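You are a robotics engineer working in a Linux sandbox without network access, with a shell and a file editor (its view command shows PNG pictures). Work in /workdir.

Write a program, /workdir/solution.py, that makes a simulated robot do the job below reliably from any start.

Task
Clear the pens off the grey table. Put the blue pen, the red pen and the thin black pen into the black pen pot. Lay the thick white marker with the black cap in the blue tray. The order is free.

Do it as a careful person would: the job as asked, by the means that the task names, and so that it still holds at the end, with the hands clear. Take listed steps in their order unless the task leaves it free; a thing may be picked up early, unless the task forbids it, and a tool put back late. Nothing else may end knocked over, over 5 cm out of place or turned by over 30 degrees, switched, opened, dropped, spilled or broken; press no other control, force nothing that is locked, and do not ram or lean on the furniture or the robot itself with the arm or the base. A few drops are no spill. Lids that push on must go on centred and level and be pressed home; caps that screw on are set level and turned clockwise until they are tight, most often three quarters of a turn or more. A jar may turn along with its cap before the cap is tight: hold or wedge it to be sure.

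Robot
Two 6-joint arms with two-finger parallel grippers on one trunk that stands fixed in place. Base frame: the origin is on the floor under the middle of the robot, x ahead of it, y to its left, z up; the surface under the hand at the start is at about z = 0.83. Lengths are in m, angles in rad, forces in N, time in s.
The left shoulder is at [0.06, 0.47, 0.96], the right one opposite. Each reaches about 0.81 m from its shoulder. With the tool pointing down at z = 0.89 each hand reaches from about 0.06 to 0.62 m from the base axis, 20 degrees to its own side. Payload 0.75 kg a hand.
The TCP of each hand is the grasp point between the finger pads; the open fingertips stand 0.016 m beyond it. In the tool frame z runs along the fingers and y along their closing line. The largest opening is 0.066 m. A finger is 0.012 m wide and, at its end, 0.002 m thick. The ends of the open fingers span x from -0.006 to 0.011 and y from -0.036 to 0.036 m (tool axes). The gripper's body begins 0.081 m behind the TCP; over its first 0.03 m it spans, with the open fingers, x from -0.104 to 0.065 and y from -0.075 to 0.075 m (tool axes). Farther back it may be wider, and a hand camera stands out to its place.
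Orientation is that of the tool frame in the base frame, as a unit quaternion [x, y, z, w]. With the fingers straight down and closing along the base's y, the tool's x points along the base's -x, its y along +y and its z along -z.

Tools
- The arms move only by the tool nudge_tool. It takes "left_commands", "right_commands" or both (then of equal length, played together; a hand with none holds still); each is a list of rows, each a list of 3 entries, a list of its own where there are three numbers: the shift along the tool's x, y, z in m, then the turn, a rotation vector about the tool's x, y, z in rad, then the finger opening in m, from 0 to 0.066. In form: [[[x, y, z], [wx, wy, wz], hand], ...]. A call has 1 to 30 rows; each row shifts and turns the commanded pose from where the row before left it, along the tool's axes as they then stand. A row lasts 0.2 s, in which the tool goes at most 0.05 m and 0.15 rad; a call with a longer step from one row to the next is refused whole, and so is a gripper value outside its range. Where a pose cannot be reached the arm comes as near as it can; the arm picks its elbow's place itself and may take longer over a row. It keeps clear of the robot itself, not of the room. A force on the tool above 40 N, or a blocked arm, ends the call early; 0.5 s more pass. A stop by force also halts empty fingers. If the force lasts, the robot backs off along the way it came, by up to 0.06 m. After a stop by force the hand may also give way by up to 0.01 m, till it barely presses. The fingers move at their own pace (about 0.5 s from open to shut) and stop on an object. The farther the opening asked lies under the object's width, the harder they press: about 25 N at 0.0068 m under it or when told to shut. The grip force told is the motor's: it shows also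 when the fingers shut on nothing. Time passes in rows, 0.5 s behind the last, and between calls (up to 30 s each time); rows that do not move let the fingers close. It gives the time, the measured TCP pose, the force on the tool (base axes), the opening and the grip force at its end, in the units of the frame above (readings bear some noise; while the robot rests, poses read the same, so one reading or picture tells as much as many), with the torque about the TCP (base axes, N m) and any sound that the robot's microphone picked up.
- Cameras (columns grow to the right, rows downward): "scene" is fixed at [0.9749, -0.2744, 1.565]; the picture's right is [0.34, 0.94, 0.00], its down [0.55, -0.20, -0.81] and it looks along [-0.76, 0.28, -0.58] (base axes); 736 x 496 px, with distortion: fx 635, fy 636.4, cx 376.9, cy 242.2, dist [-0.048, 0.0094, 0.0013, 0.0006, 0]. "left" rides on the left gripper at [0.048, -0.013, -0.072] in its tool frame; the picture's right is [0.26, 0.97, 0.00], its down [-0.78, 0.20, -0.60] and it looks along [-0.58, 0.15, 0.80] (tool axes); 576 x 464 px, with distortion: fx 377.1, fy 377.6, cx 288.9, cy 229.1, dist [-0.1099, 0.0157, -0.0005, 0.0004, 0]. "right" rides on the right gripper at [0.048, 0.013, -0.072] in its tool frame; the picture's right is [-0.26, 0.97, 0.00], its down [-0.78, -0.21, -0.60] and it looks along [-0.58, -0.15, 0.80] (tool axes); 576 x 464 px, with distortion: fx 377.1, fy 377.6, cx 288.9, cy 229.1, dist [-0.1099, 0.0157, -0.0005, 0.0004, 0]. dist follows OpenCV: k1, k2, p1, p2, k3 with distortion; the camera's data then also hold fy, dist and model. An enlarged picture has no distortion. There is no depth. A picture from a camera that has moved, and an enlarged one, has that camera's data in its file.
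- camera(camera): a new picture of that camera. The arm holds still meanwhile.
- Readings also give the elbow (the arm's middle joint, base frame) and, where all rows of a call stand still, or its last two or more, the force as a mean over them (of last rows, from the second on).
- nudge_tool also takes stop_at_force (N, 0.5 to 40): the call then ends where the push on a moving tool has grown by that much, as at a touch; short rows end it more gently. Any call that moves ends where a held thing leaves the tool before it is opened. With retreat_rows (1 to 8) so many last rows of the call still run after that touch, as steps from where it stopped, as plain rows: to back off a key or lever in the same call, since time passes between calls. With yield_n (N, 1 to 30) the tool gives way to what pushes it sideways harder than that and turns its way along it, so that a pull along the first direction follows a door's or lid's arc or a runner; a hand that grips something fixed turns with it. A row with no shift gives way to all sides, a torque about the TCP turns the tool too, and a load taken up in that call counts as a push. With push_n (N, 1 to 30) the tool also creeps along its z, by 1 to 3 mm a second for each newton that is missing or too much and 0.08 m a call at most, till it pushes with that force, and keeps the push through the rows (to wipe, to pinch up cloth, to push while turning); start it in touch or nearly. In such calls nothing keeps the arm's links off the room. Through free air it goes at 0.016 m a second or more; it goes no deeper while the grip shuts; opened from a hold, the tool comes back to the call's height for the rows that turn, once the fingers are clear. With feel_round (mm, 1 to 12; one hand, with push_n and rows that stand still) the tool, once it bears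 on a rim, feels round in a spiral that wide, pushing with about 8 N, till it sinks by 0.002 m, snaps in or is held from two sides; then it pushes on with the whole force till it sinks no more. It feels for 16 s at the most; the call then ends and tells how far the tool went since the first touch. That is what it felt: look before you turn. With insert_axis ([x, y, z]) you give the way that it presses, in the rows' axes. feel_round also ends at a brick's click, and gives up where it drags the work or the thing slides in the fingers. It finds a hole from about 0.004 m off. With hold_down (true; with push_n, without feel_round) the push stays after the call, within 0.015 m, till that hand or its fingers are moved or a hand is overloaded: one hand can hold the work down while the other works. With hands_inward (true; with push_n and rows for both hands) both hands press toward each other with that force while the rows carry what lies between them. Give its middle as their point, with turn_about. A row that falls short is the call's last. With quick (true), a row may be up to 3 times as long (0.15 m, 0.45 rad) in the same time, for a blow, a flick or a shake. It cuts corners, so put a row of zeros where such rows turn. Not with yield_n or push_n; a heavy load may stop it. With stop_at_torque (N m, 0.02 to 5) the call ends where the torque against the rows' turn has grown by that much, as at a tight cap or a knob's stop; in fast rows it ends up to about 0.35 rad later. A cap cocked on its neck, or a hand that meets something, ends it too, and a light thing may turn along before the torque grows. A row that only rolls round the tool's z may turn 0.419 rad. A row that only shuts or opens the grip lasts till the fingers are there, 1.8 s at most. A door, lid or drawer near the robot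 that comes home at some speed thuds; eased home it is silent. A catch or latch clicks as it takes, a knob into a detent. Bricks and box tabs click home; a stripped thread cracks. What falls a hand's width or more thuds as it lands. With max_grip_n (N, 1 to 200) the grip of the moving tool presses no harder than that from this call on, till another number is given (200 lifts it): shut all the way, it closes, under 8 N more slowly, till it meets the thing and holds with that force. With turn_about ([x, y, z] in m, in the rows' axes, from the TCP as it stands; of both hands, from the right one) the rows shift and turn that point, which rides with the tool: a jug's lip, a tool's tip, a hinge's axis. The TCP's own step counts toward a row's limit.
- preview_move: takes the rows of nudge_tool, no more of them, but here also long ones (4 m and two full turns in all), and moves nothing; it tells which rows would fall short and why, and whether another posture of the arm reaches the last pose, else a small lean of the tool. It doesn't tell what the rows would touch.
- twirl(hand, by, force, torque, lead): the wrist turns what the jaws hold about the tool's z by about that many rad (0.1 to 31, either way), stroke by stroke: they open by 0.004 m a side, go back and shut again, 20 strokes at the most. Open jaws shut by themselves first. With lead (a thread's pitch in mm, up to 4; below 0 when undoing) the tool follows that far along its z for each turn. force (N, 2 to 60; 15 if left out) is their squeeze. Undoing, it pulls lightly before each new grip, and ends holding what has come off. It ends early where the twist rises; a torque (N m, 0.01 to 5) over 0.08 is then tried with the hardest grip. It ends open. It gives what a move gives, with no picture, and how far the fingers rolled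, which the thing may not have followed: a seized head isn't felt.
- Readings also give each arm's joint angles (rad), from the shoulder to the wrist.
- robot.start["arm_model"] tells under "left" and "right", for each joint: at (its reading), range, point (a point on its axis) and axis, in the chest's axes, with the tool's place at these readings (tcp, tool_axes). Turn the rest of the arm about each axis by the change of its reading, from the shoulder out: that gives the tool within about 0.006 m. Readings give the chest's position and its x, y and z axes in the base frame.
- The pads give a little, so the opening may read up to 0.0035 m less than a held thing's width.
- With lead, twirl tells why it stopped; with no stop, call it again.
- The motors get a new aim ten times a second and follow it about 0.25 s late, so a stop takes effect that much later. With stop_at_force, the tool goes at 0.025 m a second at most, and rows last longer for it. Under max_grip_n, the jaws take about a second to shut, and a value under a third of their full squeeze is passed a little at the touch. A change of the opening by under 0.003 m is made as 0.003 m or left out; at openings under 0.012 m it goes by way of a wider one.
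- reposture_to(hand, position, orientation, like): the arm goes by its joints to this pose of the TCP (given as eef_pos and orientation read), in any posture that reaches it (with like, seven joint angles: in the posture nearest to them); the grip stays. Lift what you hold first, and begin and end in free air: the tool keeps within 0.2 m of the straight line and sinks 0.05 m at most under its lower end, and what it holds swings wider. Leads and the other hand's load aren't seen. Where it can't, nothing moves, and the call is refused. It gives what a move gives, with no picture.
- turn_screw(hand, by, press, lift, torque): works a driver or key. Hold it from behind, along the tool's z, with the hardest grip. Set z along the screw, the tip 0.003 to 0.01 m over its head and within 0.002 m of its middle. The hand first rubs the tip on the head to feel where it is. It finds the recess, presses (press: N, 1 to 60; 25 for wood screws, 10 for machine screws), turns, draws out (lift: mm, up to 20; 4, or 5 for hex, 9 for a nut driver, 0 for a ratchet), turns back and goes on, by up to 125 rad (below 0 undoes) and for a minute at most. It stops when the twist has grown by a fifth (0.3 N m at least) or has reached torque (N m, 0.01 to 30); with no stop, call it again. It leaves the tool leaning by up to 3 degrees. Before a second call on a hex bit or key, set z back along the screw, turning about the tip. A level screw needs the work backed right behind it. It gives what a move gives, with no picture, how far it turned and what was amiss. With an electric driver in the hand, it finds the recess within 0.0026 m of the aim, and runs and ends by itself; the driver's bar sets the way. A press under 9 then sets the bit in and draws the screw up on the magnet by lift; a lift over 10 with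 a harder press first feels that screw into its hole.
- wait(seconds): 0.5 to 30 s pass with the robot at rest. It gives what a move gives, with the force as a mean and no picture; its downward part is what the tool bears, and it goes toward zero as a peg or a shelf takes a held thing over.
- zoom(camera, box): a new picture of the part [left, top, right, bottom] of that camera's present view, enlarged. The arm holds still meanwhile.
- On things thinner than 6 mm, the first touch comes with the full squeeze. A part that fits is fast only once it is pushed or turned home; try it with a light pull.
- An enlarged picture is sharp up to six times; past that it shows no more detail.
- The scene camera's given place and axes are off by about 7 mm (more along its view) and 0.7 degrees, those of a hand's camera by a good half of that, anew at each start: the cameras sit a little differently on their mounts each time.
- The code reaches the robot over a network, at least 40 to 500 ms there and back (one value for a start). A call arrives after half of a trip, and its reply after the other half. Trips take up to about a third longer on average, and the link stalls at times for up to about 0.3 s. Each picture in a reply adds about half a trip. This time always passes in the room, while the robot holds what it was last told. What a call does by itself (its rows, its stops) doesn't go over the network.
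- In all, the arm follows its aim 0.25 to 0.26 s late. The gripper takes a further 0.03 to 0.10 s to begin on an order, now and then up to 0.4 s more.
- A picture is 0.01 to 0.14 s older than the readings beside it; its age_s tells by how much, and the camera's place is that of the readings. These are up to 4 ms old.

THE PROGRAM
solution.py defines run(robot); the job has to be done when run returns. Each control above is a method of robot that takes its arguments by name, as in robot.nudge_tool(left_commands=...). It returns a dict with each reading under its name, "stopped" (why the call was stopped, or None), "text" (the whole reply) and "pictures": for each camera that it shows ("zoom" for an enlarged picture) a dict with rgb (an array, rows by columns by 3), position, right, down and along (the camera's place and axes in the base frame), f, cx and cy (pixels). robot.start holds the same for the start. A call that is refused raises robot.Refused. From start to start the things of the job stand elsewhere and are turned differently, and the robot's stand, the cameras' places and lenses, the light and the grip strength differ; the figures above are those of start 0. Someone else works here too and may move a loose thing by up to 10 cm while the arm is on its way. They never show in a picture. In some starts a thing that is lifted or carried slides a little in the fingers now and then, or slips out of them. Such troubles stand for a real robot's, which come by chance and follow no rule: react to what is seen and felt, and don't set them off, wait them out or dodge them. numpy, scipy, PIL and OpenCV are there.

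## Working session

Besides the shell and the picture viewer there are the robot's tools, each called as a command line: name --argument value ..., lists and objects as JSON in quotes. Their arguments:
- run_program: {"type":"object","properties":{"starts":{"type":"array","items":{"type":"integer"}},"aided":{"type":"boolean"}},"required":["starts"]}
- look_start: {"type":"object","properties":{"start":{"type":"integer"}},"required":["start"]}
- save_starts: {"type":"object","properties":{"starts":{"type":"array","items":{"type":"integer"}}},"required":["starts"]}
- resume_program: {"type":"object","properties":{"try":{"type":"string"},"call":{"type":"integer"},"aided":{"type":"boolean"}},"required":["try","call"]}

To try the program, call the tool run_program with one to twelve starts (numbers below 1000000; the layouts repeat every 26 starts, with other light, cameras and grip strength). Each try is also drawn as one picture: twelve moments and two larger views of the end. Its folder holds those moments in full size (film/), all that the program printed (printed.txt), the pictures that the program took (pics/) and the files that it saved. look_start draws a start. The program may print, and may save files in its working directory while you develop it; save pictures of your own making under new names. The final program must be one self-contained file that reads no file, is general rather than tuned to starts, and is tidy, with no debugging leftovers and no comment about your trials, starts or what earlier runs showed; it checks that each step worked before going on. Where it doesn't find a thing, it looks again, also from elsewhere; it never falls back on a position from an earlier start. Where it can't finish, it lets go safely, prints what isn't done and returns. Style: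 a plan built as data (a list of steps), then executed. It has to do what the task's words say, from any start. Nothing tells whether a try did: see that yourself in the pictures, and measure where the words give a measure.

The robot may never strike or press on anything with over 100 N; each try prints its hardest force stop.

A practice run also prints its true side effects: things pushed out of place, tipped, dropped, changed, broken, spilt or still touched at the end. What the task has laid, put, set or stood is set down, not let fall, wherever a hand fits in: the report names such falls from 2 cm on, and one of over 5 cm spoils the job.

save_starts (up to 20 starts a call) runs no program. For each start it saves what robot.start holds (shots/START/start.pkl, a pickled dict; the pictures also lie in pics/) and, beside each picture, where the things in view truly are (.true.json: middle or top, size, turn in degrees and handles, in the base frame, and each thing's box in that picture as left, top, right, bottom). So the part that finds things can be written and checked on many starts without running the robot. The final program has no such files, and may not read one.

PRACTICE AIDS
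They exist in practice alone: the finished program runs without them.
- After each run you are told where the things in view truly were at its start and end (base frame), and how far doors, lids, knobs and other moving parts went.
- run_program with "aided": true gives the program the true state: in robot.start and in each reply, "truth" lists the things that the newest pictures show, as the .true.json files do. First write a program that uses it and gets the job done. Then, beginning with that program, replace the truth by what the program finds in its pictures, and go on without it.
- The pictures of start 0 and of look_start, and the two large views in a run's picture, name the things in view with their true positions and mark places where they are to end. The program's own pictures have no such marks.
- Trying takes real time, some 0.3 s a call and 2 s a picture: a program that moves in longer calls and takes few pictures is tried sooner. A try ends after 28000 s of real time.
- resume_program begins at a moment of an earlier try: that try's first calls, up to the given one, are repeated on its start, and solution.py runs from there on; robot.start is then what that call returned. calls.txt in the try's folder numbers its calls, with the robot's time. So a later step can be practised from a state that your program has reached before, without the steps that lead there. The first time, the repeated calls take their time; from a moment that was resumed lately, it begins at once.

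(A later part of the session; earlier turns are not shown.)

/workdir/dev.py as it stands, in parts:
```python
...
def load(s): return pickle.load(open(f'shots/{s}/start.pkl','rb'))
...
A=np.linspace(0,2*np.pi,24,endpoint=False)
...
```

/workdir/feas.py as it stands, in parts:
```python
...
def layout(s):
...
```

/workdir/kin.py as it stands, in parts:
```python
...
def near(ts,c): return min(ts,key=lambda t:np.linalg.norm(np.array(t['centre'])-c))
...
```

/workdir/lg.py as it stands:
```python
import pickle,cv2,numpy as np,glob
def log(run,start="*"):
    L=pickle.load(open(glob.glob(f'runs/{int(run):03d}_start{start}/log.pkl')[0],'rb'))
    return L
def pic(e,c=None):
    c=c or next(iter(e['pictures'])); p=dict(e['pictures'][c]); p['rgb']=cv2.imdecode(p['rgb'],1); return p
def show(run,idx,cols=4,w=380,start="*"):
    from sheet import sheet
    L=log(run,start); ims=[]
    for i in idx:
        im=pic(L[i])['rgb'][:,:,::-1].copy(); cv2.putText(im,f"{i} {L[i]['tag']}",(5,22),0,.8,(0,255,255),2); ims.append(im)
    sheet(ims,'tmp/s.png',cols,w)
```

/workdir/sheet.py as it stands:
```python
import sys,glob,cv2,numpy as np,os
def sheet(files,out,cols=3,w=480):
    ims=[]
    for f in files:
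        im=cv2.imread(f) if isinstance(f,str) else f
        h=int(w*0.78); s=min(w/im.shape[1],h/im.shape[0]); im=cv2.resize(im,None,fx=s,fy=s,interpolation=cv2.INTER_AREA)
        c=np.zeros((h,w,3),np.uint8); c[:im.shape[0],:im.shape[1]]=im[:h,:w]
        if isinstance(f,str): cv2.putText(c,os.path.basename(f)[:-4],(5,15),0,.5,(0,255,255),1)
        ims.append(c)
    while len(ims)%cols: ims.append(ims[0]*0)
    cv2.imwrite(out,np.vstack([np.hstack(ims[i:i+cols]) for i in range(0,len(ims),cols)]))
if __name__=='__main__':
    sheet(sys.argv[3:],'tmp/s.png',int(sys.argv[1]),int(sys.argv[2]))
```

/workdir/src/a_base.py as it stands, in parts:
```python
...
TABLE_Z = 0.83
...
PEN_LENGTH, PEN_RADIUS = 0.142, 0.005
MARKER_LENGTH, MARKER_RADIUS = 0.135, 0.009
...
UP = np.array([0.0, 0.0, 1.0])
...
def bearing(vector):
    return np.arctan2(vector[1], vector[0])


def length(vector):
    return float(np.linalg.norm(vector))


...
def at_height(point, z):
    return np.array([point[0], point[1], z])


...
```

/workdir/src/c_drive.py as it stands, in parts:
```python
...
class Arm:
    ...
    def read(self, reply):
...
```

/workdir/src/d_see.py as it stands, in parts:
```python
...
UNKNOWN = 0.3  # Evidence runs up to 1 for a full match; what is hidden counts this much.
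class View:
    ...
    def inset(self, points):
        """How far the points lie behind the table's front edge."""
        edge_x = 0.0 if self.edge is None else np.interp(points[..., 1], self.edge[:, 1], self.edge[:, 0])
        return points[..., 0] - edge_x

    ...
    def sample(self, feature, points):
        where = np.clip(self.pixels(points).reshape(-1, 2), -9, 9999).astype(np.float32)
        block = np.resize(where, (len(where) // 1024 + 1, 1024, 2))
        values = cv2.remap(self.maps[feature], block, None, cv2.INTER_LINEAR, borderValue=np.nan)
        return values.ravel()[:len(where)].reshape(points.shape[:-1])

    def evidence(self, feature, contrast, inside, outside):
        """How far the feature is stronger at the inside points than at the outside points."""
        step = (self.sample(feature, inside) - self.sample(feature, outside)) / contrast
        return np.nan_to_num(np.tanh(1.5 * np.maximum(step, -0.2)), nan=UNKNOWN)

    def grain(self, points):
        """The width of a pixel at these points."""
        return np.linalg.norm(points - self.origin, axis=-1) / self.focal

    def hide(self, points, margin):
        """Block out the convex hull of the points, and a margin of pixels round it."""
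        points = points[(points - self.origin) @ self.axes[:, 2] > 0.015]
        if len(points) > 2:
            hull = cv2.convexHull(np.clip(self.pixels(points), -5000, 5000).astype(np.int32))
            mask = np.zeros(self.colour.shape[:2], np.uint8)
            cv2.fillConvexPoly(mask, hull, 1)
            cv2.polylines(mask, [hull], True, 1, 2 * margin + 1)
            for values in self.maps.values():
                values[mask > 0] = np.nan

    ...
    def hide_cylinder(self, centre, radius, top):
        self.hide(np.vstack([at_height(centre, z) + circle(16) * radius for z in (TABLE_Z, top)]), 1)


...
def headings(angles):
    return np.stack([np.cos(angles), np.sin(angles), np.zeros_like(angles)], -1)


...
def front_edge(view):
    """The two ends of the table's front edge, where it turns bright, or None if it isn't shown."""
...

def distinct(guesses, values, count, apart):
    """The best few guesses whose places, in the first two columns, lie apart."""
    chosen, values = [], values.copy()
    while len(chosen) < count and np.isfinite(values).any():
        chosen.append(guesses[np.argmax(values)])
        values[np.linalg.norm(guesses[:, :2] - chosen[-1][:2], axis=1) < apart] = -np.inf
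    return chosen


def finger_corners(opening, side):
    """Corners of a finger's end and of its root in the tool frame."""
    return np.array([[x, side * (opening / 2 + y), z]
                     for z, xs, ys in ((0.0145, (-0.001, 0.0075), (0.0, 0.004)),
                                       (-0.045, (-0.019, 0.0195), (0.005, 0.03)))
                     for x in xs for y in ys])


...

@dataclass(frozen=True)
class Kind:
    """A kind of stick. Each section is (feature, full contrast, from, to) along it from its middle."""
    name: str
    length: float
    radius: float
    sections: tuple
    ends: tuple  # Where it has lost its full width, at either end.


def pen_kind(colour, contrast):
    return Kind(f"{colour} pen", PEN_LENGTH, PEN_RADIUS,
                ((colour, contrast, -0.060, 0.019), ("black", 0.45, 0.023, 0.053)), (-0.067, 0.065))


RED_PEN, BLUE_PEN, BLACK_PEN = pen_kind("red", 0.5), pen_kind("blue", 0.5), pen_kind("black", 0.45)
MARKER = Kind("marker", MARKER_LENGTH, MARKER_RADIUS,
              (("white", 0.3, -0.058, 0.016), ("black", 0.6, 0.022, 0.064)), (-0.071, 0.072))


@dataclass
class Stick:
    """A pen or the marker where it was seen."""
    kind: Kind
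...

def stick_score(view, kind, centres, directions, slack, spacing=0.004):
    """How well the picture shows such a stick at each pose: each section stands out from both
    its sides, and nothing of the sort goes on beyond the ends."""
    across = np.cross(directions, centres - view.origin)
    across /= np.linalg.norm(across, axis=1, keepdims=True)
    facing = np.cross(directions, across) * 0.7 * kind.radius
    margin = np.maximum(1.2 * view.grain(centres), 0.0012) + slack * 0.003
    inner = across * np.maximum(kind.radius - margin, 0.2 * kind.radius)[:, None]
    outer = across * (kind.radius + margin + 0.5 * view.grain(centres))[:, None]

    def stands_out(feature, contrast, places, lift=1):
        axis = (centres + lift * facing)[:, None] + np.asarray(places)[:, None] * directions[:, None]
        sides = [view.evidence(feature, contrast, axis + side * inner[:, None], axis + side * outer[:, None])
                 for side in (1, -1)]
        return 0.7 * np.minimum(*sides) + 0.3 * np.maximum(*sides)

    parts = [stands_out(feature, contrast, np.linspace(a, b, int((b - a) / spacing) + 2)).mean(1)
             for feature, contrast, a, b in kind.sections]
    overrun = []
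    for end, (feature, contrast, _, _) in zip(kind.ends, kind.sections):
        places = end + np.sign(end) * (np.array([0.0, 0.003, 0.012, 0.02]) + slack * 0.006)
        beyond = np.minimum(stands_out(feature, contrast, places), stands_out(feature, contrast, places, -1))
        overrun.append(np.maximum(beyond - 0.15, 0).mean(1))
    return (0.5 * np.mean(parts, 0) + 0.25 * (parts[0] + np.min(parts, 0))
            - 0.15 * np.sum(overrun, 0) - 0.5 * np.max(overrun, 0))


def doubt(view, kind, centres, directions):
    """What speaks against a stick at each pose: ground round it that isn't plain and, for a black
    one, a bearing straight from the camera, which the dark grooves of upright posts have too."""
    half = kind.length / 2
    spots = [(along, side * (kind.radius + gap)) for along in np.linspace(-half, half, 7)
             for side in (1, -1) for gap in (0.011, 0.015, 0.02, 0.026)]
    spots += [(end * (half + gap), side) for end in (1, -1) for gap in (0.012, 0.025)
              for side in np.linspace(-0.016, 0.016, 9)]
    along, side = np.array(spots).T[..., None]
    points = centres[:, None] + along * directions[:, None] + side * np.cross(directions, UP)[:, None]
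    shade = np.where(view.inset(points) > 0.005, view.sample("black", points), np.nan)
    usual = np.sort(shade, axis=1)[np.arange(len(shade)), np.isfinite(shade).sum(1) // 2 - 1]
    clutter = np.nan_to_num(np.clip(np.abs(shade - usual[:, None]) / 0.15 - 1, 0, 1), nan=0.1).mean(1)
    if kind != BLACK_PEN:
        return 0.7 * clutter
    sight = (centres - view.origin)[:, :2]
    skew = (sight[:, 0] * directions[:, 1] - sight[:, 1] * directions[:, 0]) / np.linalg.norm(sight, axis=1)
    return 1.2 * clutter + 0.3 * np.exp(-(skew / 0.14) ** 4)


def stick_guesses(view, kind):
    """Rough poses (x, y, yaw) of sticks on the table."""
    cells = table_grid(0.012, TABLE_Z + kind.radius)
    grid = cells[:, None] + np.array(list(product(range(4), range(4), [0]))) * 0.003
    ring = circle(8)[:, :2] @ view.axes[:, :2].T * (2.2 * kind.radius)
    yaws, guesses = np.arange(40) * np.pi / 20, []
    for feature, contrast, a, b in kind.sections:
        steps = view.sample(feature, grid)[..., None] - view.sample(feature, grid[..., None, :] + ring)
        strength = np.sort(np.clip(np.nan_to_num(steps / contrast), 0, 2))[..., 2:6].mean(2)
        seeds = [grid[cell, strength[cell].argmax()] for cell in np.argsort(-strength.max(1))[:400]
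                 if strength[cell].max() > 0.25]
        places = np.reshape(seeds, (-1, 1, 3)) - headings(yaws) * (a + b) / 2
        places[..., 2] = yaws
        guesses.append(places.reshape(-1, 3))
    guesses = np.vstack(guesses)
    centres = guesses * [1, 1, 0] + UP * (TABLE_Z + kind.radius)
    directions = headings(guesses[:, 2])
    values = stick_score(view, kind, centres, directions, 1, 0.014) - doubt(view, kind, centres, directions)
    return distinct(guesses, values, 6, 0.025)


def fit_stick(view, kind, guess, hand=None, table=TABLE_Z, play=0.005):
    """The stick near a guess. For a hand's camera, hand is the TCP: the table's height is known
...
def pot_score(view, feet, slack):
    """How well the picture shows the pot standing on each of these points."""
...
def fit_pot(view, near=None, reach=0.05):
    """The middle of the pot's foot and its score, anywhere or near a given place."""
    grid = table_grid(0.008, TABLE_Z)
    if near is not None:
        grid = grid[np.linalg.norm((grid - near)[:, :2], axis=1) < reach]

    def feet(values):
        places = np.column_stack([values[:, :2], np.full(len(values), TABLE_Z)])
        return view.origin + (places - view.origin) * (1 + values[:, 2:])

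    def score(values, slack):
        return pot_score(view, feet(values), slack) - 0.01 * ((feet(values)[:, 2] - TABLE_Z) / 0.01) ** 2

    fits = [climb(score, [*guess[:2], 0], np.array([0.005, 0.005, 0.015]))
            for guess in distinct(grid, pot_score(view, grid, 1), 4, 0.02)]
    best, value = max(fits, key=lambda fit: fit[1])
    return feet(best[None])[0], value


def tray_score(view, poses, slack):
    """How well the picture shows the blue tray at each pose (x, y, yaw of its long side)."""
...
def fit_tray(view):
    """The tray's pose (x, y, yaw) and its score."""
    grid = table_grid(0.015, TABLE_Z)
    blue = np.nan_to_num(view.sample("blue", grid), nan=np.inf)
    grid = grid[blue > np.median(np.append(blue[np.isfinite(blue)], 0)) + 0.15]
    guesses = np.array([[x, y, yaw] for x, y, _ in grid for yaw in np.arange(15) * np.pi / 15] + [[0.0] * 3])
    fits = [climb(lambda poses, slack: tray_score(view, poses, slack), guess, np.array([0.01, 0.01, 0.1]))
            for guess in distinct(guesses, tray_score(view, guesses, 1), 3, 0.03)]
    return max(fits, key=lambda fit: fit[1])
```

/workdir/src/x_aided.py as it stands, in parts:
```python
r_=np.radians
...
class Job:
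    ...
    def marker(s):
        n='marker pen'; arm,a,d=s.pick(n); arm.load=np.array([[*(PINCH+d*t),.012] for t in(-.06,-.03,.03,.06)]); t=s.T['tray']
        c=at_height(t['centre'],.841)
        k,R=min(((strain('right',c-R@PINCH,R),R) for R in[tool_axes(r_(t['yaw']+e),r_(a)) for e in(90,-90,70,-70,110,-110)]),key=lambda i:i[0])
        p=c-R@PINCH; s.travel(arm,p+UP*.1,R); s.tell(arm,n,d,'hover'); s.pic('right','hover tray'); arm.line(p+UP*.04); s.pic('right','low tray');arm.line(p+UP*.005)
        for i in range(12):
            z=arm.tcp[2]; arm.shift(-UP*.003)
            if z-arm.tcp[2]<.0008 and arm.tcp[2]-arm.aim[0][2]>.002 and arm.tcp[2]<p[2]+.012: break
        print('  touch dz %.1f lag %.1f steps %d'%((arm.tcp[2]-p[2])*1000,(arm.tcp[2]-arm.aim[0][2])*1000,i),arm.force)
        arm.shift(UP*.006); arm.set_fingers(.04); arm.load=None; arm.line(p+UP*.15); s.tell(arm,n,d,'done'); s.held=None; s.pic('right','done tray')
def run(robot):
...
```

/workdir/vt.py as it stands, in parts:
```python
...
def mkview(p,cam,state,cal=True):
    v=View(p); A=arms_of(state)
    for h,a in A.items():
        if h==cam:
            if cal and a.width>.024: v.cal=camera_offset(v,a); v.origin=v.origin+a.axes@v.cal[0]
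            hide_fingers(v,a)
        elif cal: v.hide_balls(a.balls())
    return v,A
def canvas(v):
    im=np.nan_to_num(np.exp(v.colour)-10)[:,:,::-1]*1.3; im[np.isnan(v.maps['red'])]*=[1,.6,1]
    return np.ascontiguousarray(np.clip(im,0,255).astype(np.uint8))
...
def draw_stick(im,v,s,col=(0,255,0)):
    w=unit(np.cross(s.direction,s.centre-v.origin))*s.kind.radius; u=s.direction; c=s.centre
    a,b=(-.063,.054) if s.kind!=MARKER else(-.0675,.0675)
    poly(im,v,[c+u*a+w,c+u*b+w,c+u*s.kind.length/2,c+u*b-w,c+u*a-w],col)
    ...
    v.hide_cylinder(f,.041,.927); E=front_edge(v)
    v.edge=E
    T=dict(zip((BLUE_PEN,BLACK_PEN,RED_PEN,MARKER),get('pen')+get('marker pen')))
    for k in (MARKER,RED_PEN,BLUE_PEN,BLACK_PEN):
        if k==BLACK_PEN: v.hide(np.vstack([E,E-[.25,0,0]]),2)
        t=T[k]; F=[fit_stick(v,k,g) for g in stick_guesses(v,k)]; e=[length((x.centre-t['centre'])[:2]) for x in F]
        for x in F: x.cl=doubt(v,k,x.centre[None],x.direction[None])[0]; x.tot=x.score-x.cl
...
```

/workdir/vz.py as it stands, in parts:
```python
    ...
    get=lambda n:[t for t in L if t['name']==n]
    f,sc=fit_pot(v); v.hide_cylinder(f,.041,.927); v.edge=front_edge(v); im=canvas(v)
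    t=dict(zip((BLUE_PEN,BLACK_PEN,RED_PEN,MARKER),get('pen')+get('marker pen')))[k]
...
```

View /workdir/tmp/s.png

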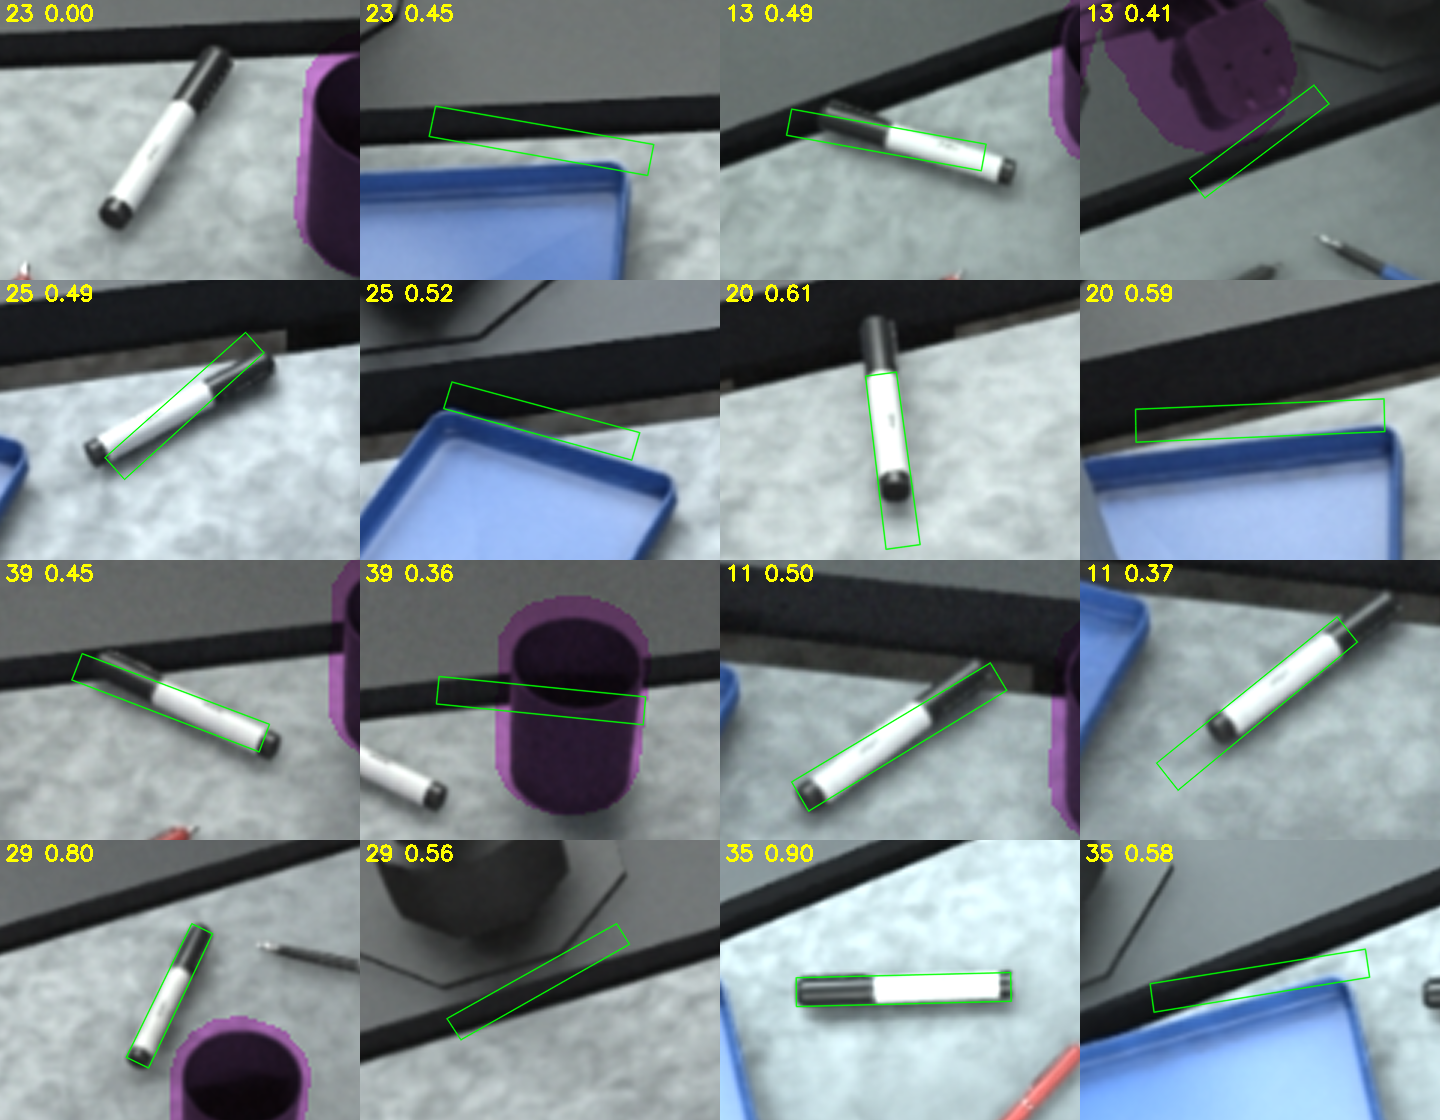

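```bash
cd /workdir && python3 - <<'EOF'
s=open('src/d_see.py').read()
a=s.index('@dataclass(frozen=True)'); b=s.index('@dataclass\nclass Stick')
s=s[:a]+'''@dataclass(frozen=True)
class Kind:
    """A kind of stick. Places along it count from its middle toward the point or the cap."""
    name: str
    length: float
    radius: float
    sections: tuple  # The barrel and the black part, each as (feature, full contrast, from, to).
    steps: tuple  # The barrel's feature ends sharply: (full contrast, at this place, and at this).


def pen_kind(colour, contrast, last_step):
    return Kind(f"{colour} pen", PEN_LENGTH, PEN_RADIUS,
                ((colour, contrast, -0.060, 0.019), ("black", 0.45, 0.023, 0.053)),
                (contrast, -0.0625, last_step))


RED_PEN, BLUE_PEN = pen_kind("red", 0.5, 0.021), pen_kind("blue", 0.5, 0.021)
BLACK_PEN = pen_kind("black", 0.45, 0.056)
MARKER = Kind("marker", MARKER_LENGTH, MARKER_RADIUS,
              (("white", 0.3, -0.058, 0.016), ("black", 0.6, 0.022, 0.064)), (1.0, -0.061, 0.019))


'''+s[b:]
a=s.index('def stick_score('); b=s.index('def doubt(')
s=s[:a]+'''def stick_score(view, kind, centres, directions, slack, spacing=0.004):
    """How well the picture shows such a stick at each pose: each section stands out from both
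    its sides, the barrel ends where it should, and nothing of the sort goes on beyond the ends."""
    across = np.cross(directions, centres - view.origin)
    across /= np.linalg.norm(across, axis=1, keepdims=True)
    facing = np.cross(directions, across) * kind.radius
    margin = (np.maximum(1.2 * view.grain(centres), 0.0012) + slack * 0.003)[:, None, None]
    inner = across[:, None] * np.maximum(kind.radius - margin, 0.2 * kind.radius)
    outer = across[:, None] * (kind.radius + 1.4 * margin)

    def axis(places, lift):
        return (centres + lift * facing)[:, None] + np.asarray(places)[:, None] * directions[:, None]

    def stands_out(feature, contrast, line):
        sides = [view.evidence(feature, contrast, line + side * inner, line + side * outer) for side in (1, -1)]
        return (0.7 * np.minimum(*sides) + 0.3 * np.maximum(*sides)).mean(1)

    barrel, black = (stands_out(feature, contrast, axis(np.linspace(a, b, int((b - a) / spacing) + 2), 0))
                     for feature, contrast, a, b in kind.sections)
    steps, overrun = [], []
    for way, place, (feature, contrast, _, _) in zip((-1, 1), kind.steps[1:], kind.sections):
        line = axis([place] * 6, 0.9) + across[:, None] * kind.radius * np.resize([-0.45, 0, 0.45], (6, 1))
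        reach = way * directions[:, None] * (margin * np.repeat([1, 2], 3)[:, None] + slack * 0.002)
        steps.append(view.evidence(kind.sections[0][0], kind.steps[0], line - reach, line + reach).mean(1))
        beyond = axis(way * (kind.length / 2 + np.array([0.008, 0.016, 0.024]) + slack * 0.006), 0)
        overrun.append(np.maximum(stands_out(feature, contrast, beyond) - UNKNOWN, 0))
    return (0.35 * barrel + 0.15 * black + 0.15 * np.minimum(barrel, black)
            + 0.2 * np.mean(steps, 0) + 0.15 * np.min(steps, 0) - 0.4 * np.sum(overrun, 0))


'''+s[b:]
s=s.replace('''np.where(view.inset(points) > 0.005, view.sample("black", points), np.nan)''','view.sample("black", points)')
s=s.replace('def hide(self, points, margin):','def hide(self, points, margin, features=None):').replace('''            for values in self.maps.values():
                values[mask > 0] = np.nan''','''            for feature in features or self.maps:
                self.maps[feature][mask > 0] = np.nan''')
open('src/d_see.py','w').write(s)
v=open('vt.py').read()
v=v.replace("    v.edge=E\n","    v.edge=E; v.hide(np.vstack([E,E-[.25,0,0]]),2,['black'])\n").replace("        if k==BLACK_PEN: v.hide(np.vstack([E,E-[.25,0,0]]),2)\n","")
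open('vt.py','w').write(v)
v=open('vz.py').read()
v=v.replace("v.edge=front_edge(v);","v.edge=E=front_edge(v); v.hide(np.vstack([E,E-[.25,0,0]]),2,['black']);")
open('vz.py','w').write(v)
EOF
(python3 vt.py 0 20 > tmp/a.txt &  python3 vt.py 20 40 > tmp/b.txt; wait); cut -c1-3,35- tmp/a.txt tmp/b.txt | sed 's/([^)]*)//g'
```

```text
 0 | mark 0.79/0.33  | red  0.83/0.29  | blue 0.79/0.57  | blac 0.56/0.36  3.1s
 1 | mark 0.68/0.21  | red  0.82/0.51  | blue 0.66/0.34  | blac 0.56/0.43! 3.1s
 2 | mark 0.80/0.24  | red  0.69/0.31  | blue 0.31/0.27! | blac 0.88/0.34  3.1s
 3 | mark 0.75/0.23  | red  0.83/0.26  | blue 0.82/0.36  | blac 0.87/0.28  3.1s
 4 | mark 0.75/0.53  | red  0.75/0.51  | blue 0.78/0.48  | blac 0.66/0.21  3.0s
 5 | mark 0.73/0.31  | red  0.86/0.33  | blue 0.84/0.33  | blac 0.00/0.41! 2.9s
 6 | mark 0.86/0.30  | red  0.91/0.27  | blue 0.76/0.27  | blac 0.89/0.35  2.8s
 7 | mark 0.86/0.19  | red  0.87/0.29  | blue 0.74/0.50  | blac 0.70/0.40  2.7s
 8 | mark 0.90/0.34  | red  0.87/0.29  | blue 0.80/0.29  | blac 0.81/0.30  2.9s
 9 | mark 0.88/0.55  | red  0.87/0.30  | blue 0.81/0.40  | blac 0.74/0.37  3.0s
10 | mark 0.76/0.31  | red  0.75/0.46  | blue 0.79/0.40  | blac 0.42/0.40! 3.0s
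11 | mark 0.66/0.56! | red  0.84/0.29  | blue 0.63/0.37  | blac 0.71/0.35  2.7s
12 | mark 0.88/0.47  | red  0.83/0.29  | blue 0.70/0.41  | blac 0.66/0.59! 3.0s
13 | mark 0.76/0.56  | red  0.86/0.30  | blue 0.86/0.56  | blac 0.88/0.28  2.8s
14 | mark 0.82/0.23  | red  0.81/0.29  | blue 0.80/0.31  | blac 0.54/0.17  3.0s
15 | mark 0.82/0.38  | red  0.87/0.55  | blue 0.76/0.51  | blac 0.73/0.29  3.0s
16 | mark 0.68/0.26  | red  0.81/0.55  | blue 0.72/0.39  | blac 0.67/0.39  3.0s
17 | mark 0.74/0.37  | red  0.84/0.30  | blue 0.79/0.29  | blac 0.65/0.33  2.8s
18 | mark 0.73/0.52  | red  0.79/0.25  | blue 0.78/0.53  | blac 0.78/0.38  2.8s
19 | mark 0.79/0.27  | red  0.87/0.29  | blue 0.70/0.29  | blac 0.79/0.28  2.9s
20 | mark 0.66/0.45  | red  0.83/0.29  | blue 0.71/0.37  | blac 0.81/0.31  3.1s
21 | mark 0.74/0.29  | red  0.77/0.27  | blue 0.65/0.33  | blac 0.59/0.38  3.1s
22 | mark 0.85/0.29  | red  0.56/0.32  | blue 0.81/0.32  | blac 0.76/0.34  3.1s
23 | mark 0.72/0.42  | red  0.82/0.29  | blue 0.83/0.37  | blac 0.58/0.34  3.1s
24 | mark 0.60/0.30  | red  0.89/0.27  | blue 0.78/0.38  | blac 0.55/0.36  2.9s
25 | mark 0.34/0.39! | red  0.82/0.33  | blue 0.81/0.57  | blac 0.70/0.63! 2.9s
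26 | mark 0.80/0.53  | red  0.87/0.53  | blue 0.77/0.33  | blac 0.67/0.26  3.0s
27 | mark 0.69/0.32  | red  0.83/0.30  | blue 0.65/0.40  | blac 0.56/0.42! 2.8s
28 | mark 0.79/0.20  | red  0.67/0.29  | blue 0.62/0.23  | blac 0.87/0.31  2.9s
29 | mark 0.76/0.52  | red  0.83/0.25  | blue 0.80/0.34  | blac 0.93/0.44  3.0s
30 | mark 0.72/0.38  | red  0.68/0.29  | blue 0.72/0.27  | blac 0.66/0.40  2.8s
31 | mark 0.74/0.23  | red  0.89/0.30  | blue 0.81/0.37  | blac 0.47/0.37! 2.9s
32 | mark 0.73/0.34  | red  0.84/0.53  | blue 0.85/0.57  | blac 0.41/0.34! 2.9s
33 | mark 0.81/0.29  | red  0.82/0.26  | blue 0.79/0.39  | blac 0.78/0.42  2.9s
34 | mark 0.80/0.31  | red  0.89/0.60  | blue 0.76/0.49  | blac 0.79/0.25  2.9s
35 | mark 0.88/0.35  | red  0.87/0.23  | blue 0.79/0.38  | blac 0.79/0.41  3.1s
36 | mark 0.80/0.48  | red  0.80/0.53  | blue 0.71/0.32  | blac 0.81/0.27  3.0s
37 | mark 0.74/0.31  | red  0.85/0.29  | blue 0.71/0.40  | blac 0.87/0.29  2.8s
38 | mark 0.77/0.24  | red  0.78/0.31  | blue 0.71/0.39  | blac 0.68/0.38  2.3s
39 | mark 0.68/0.25  | red  0.88/0.30  | blue 0.86/0.37  | blac 0.87/0.25  2.9s
```

```bash
cd /workdir && cat > tmp/t.py <<'EOF'
import sys; sys.path.insert(0,'.')
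from vt import *
s=25; k=MARKER
d=load(s); v,A=mkview(d['pictures']['scene'],'scene',d); L=layout(s%26)
t=[t for t in L if t['name']=='marker pen'][0]; print(t)
f,sc=fit_pot(v); v.hide_cylinder(f,.041,.927); v.edge=E=front_edge(v); v.hide(np.vstack([E,E-[.25,0,0]]),2,['black'])
for g in stick_guesses(v,k)+[np.r_[t['centre'][:2],np.radians(t['yaw'])]]:
    x=fit_stick(v,k,g); c=at_height(g,.839)[None]; h=headings(g[2:])
    print(np.round(g,3),stick_score(v,k,c,h,1,.014),doubt(v,k,c,h),np.round(x.centre,3),round(bearing(x.direction),2),x.score,doubt(v,k,x.centre[None],x.direction[None]),stick_score(v,k,x.centre[None],x.direction[None],1,.014))
EOF
python3 tmp/t.py
```

```text
{'name': 'marker pen', 'centre': [0.293, -0.206, 0.839], 'size': [0.135, 0.02, 0.018], 'yaw': 115.0, 'tilt': 0, 'foot_top_z': [0.83, 0.848], 'box': [253, -25, 373, 64]}
[ 0.285 -0.209  5.498] [0.6415087] [0.10944508] [ 0.277 -0.201  0.839] -0.71 0.48885276913642883 [0.14568833] [0.65812445]
[ 0.242 -0.375  4.241] [0.50582016] [0.04342386] [ 0.241 -0.374  0.839] -2.01 0.42872515320777893 [0.0426087] [0.53321093]
[ 0.273 -0.185  5.498] [0.55308026] [0.14331484] [ 0.277 -0.201  0.839] -0.71 0.4886934161186218 [0.14442146] [0.6585963]
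[ 0.293 -0.28   0.942] [0.43403453] [0.05364166] [ 0.294 -0.281  0.839] 0.95 0.278735876083374 [0.05445005] [0.40781808]
[ 0.242 -0.283  2.042] [0.42228872] [0.05127687] [ 0.243 -0.289  0.839] 2.2 0.32992279529571533 [0.06675364] [0.42949602]
[ 0.25  -0.485  2.827] [0.40606385] [0.03726337] [ 0.248 -0.48   0.839] 2.66 0.3750728964805603 [0.03652174] [0.3843149]
[ 0.293 -0.206  2.007] [-0.03591778] [0.01445652] [ 0.283 -0.202  0.839] 1.99 0.7647368311882019 [0.09063377] [0.65375113]
```

```bash
cd /workdir && python3 - <<'EOF'
s=open('src/d_see.py').read()
a=s.index('def distinct('); b=s.index('def finger_corners(')
s=s[:a]+'''def distinct(places, values, count, apart):
    """Indices of the best few places that lie apart."""
    chosen, values = [], values.copy()
    while len(chosen) < count and np.isfinite(values).any():
        chosen.append(np.argmax(values))
        values[np.linalg.norm((places - places[chosen[-1]])[:, :2], axis=1) < apart] = -np.inf
    return chosen


'''+s[b:]
s=s.replace("return distinct(guesses, values, 6, 0.025)","return guesses[distinct(centres + 0.05 * directions, values, 8, 0.02)]")
s=s.replace("distinct(grid, pot_score(view, grid, 1), 4, 0.02)","grid[distinct(grid, pot_score(view, grid, 1), 4, 0.02)]")
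s=s.replace("distinct(guesses, tray_score(view, guesses, 1), 3, 0.03)","guesses[distinct(guesses, tray_score(view, guesses, 1), 3, 0.03)]")
open('src/d_see.py','w').write(s)
EOF
cat > vc.py <<'EOF'
from vt import *
from lg import log,pic
from sheet import sheet
K={'red':RED_PEN,'blue':BLUE_PEN,'black':BLACK_PEN,'marker pen':MARKER}
PINCH=np.array([.005,0,.0125])
ims=[]
for run,st in eval(sys.argv[1]):
  for i,e in enumerate(log(run,st)):
    w=e['tag'].split(' ',1)
    if e['name']=='camera' and w[0] in('far','near','down'):
        cam=next(iter(e['pictures'])); t0=time.time(); v,A=mkview(pic(e),cam,e['state']); a=A[cam]; k=K[w[1]]
        v.edge=E=front_edge(v)
        if E is not None: v.hide(np.vstack([E,E-[.25,0,0]]),2,['black'])
        F=[fit_stick(v,k,g,a.tcp) for g in stick_guesses(v,k)]
        for x in F: x.d=doubt(v,k,x.centre[None],x.direction[None])[0]
        x=max(F,key=lambda x:x.score-x.d,default=None); im=canvas(v)
        if x:
            T=[t for t in e['truth'] if t['name']==('marker pen' if k==MARKER else 'pen')]; t=min(T,key=lambda t:length(x.centre-t['centre']),default=None)
            p=a.tcp+a.axes@PINCH; r=p-x.centre; al=r@x.direction; near=x.centre+al*x.direction; lat=(p-near)@np.cross(UP,x.direction)
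            print(st,i,e['tag'].ljust(16),cam[0],'cal',np.round(v.cal[0]*1000,1),'%.2f'%v.cal[1],'sc %.2f -%.2f'%(x.score,x.d),'err',np.round((x.centre-t['centre'])*1000) if t else None,'yaw %.1f slope %.1f'%((np.degrees(bearing(x.direction))-t['yaw']+90)%180-90 if t else 0,np.degrees(x.direction[2])),'pinch along %.0f lat %.1f z %.1f'%(al*1000,lat*1000,(near[2]-k.radius-TABLE_Z)*1000),'' if E is None else 'E%.2f'%E[:,0].mean(),'%.1fs'%(time.time()-t0))
            draw_stick(im,v,x)
        cv2.putText(im,f"{st} {i} {e['tag']}",(25,45),0,.8,(0,255,255),2); ims.append(im)
sheet(ims,'tmp/s.png',6,310)
EOF
python3 vc.py "[(7,10),(7,13)]"
```

```text
10 6 far marker pen   r cal [-2.7 -3.4 -0.5] 0.85 sc 0.70 -0.04 err [  1. -10.  -1.] yaw 1.3 slope -0.2 pinch along -41 lat -1.5 z -1.3  1.0s
10 9 near marker pen  r cal [-3.2 -3.8  1.3] 0.94 sc 0.64 -0.05 err [-1. -4. -3.] yaw 1.8 slope -0.5 pinch along -5 lat -3.7 z -3.4  0.8s
10 18 down marker pen  r cal [-2.9 -4.   1.7] 0.93 sc 0.66 -0.07 err [-2. -1. -3.] yaw 2.2 slope 0.7 pinch along 1 lat -0.0 z -3.1  0.7s
10 42 far red          l cal [ 4.2  5.2 -4.2] 0.74 sc 0.79 -0.03 err [-2. -6.  4.] yaw 1.2 slope -1.4 pinch along 128 lat 2.1 z 0.6  0.8s
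10 45 near red         l cal [ 3.9  5.1 -3.4] 0.87 sc 0.83 -0.10 err [ 2. -2.  3.] yaw 1.4 slope -0.9 pinch along 61 lat 0.9 z 2.1  0.7s
10 51 down red         l cal [ 3.8  5.2 -3.2] 0.88 sc 0.84 -0.19 err [ 2. -4.  2.] yaw 1.6 slope -1.4 pinch along 44 lat -0.8 z 0.8  0.7s
10 88 far black        l cal [ 3.9  5.2 -4.6] 0.85 sc 0.52 -0.01 err [  24. -735.  -67.] yaw 15.6 slope -0.8 pinch along -848 lat -689.2 z 4.9  1.0s
10 91 near black       l cal [ 3.3  5.6 -2.7] 0.90 sc 0.57 -0.15 err [  3. -64.  -5.] yaw 13.0 slope 1.5 pinch along 269 lat 80.6 z 1.8  0.8s
10 96 down black       l cal [ 3.8  5.4 -2.9] 0.91 sc 0.60 -0.16 err [  2. -64.   0.] yaw 12.0 slope 0.4 pinch along -251 lat -77.7 z -1.7  0.8s
10 131 far blue         l cal [ 3.9  4.8 -3.1] 0.34 sc 0.76 -0.02 err [-2. -3.  9.] yaw 2.2 slope 4.7 pinch along -117 lat -1.0 z -0.3 E0.22 0.6s
10 136 near blue        l cal [ 4.   5.4 -3.4] 0.76 sc 0.64 -0.09 err [35. 20.  3.] yaw 2.5 slope -4.4 pinch along 16 lat 3.2 z 1.6 E0.23 0.6s
10 147 down blue        l cal [ 3.9  5.1 -3.5] 0.89 sc 0.63 -0.12 err [40. 23.  4.] yaw 1.6 slope -4.8 pinch along -0 lat -5.1 z 3.6 E0.21 0.6s
13 6 far marker pen   r cal [-1.9 -1.8  2.7] 0.82 sc 0.87 -0.07 err [ 4.  6. -3.] yaw 2.6 slope 0.4 pinch along 56 lat 0.3 z -3.0 E0.19 1.0s
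13 10 near marker pen  r cal [ 0.8 -0.1 -3.1] 0.95 sc 0.83 -0.06 err [ 0.  3. -1.] yaw 2.4 slope 0.1 pinch along 9 lat 2.4 z -0.6 E0.19 0.9s
13 20 down marker pen  r cal [ 0.6  0.1 -3.3] 0.94 sc 0.83 -0.08 err [ 2.  5. -3.] yaw 3.1 slope -1.6 pinch along 6 lat 2.4 z -2.7  0.9s
13 44 far red          r cal [ 0.9  0.  -3. ] 0.89 sc 0.84 -0.00 err [-0.  1. -7.] yaw 0.7 slope 2.7 pinch along 123 lat -4.1 z -1.1 E0.22 0.7s
13 47 near red         r cal [ 0.6 -0.3 -3. ] 0.95 sc 0.53 -0.05 err [ 6. -8. -6.] yaw 7.9 slope 2.1 pinch along 47 lat 93.0 z -3.0  0.6s
13 52 far red          r cal [-1.6 -2.3 -0.2] 0.61 sc 0.77 -0.16 err [-1.  1. -8.] yaw 1.8 slope 3.2 pinch along 126 lat -3.2 z 0.2 E0.30 0.7s
13 55 near red         r cal [ 0.7 -0.5 -3.1] 0.88 sc 0.77 -0.06 err [-2. -2. -5.] yaw 1.5 slope 2.7 pinch along 59 lat 0.0 z -1.6 E0.29 0.7s
13 64 down red         r cal [ 0.4 -0.5 -2.6] 0.95 sc 0.77 -0.07 err [-4.  2. -7.] yaw 2.8 slope 2.6 pinch along 46 lat 1.9 z -3.5 E0.29 0.7s
13 100 far black        l cal [ 3.  -1.4 -3.5] 0.80 sc 0.68 -0.27 err [13.  3. 11.] yaw 1.6 slope -4.1 pinch along 112 lat 5.9 z 2.6 E0.20 0.8s
13 103 near black       l cal [ 3.5 -1.4 -3.3] 0.94 sc 0.73 -0.13 err [11.  9.  7.] yaw 1.9 slope -3.1 pinch along 51 lat 10.9 z 4.1 E0.19 0.7s
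13 108 down black       l cal [ 3.2 -1.3 -2.1] 0.93 sc 0.63 -0.37 err [ 23. -40.   0.] yaw 3.0 slope -1.7 pinch along -84 lat -12.5 z 2.5  0.7s
13 143 far blue         l cal [ 2.7 -2.5 -2.7] 0.84 sc 0.75 -0.00 err [-17.   5. -13.] yaw 1.9 slope 6.0 pinch along 114 lat 10.9 z -0.6 E0.19 0.6s
13 146 near blue        l cal [ 3.1 -2.4 -1.4] 0.85 sc 0.78 -0.01 err [-10.   6.  -9.] yaw 2.3 slope 4.9 pinch along 58 lat 9.3 z -4.3  0.6s
13 154 down blue        l cal [ 3.7 -3.1 -2.1] 0.92 sc 0.70 -0.09 err [-12.   3.  -5.] yaw 3.2 slope 4.5 pinch along 36 lat 8.2 z -2.6  0.6s
```

View /workdir/tmp/s.png

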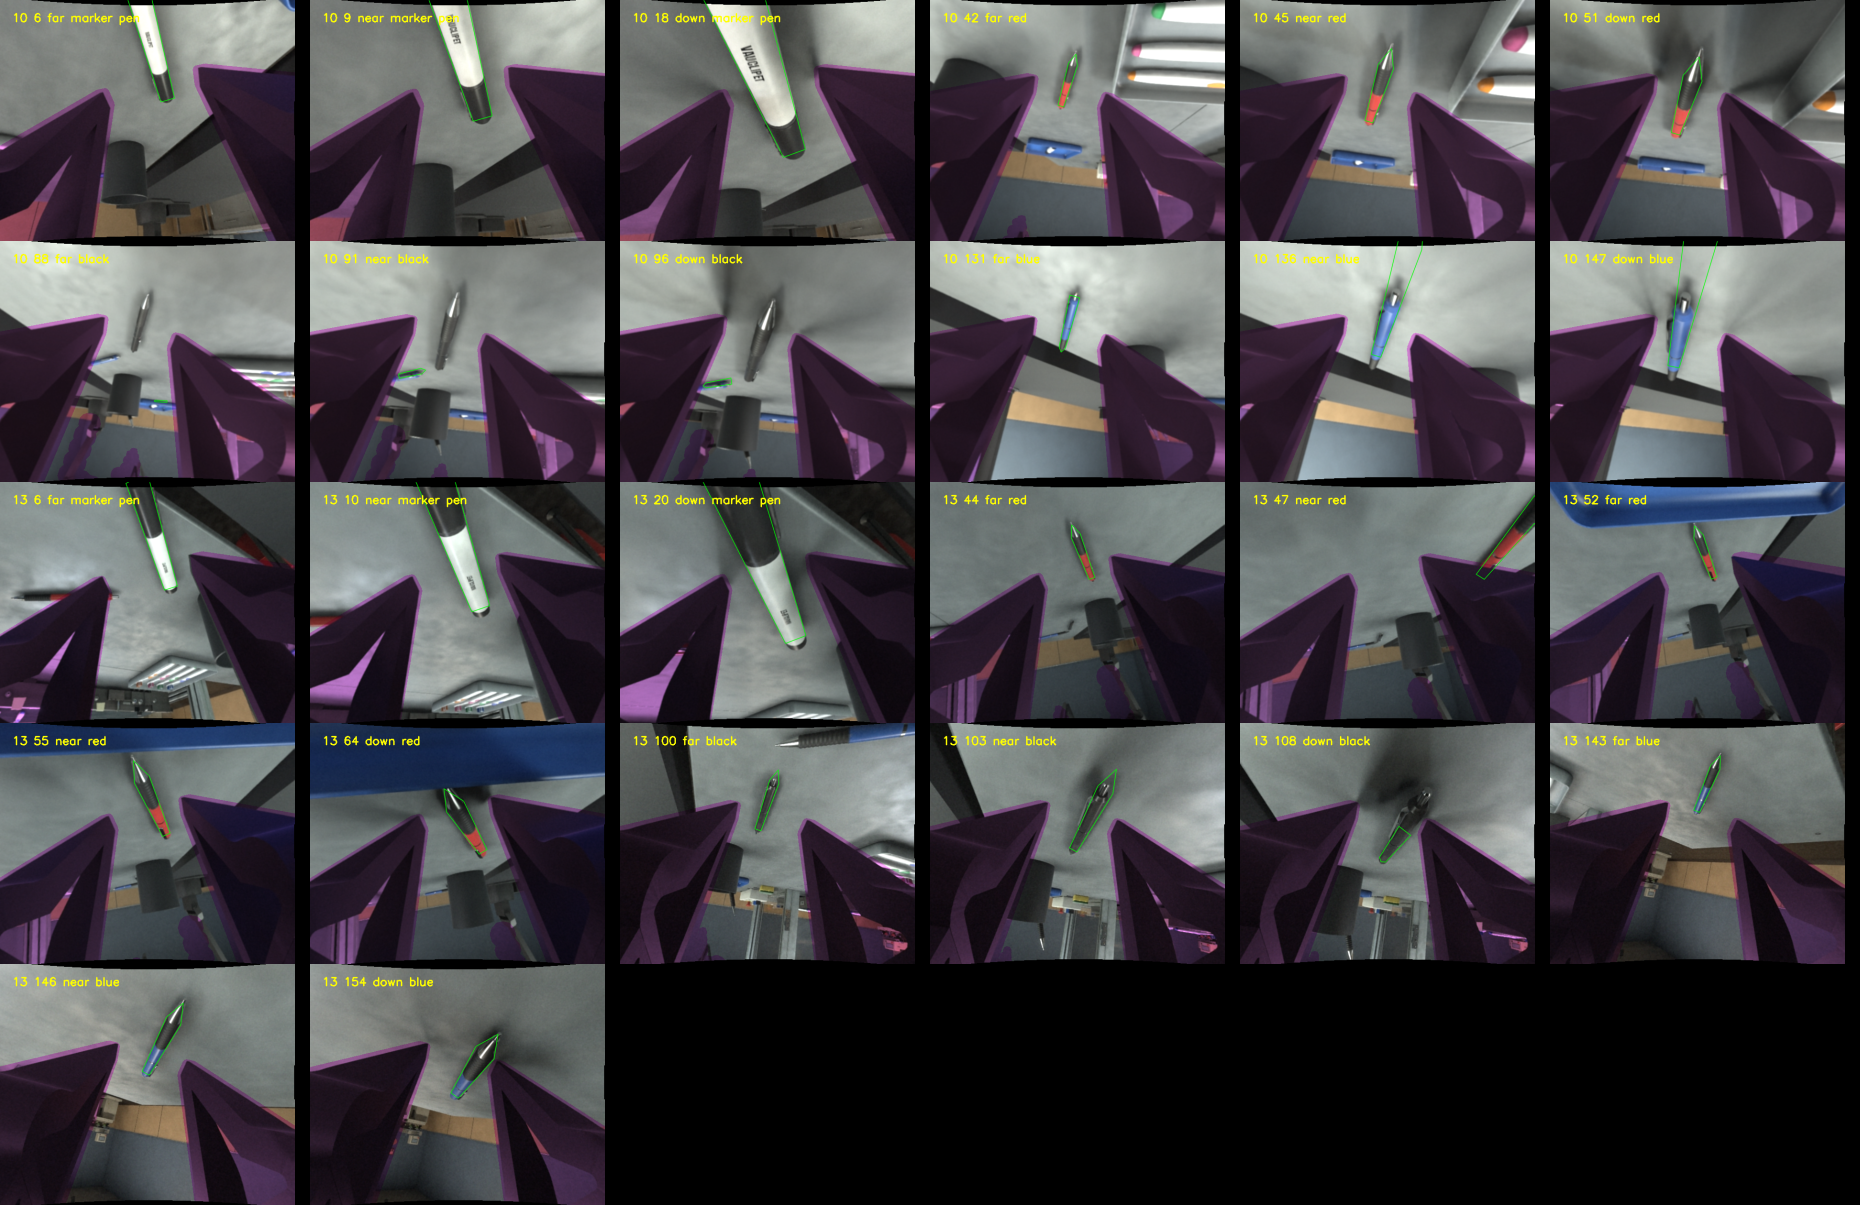

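```bash
cd /workdir && cat > tmp/t.py <<'EOF'
import sys; sys.path.insert(0,'.')
from vt import *
from lg import log,pic
from sheet import sheet
ims=[]
for st in(10,13,17,23):
  for i,e in enumerate(log(7,st)):
    if e['pictures'] and 'scene' not in e['pictures'] and e['name']=='camera' and e['tag'] in('hover tray','done tray','hover blue','in blue','done blue','hover black'):
        im=pic(e)['rgb'][:,:,::-1].copy(); cv2.putText(im,f"{st} {i} {e['tag']}",(5,25),0,.8,(0,255,255),2); ims.append(im)
sheet(ims,'tmp/s.png',6,310)
EOF
python3 tmp/t.py
```

```text
(no output)
```

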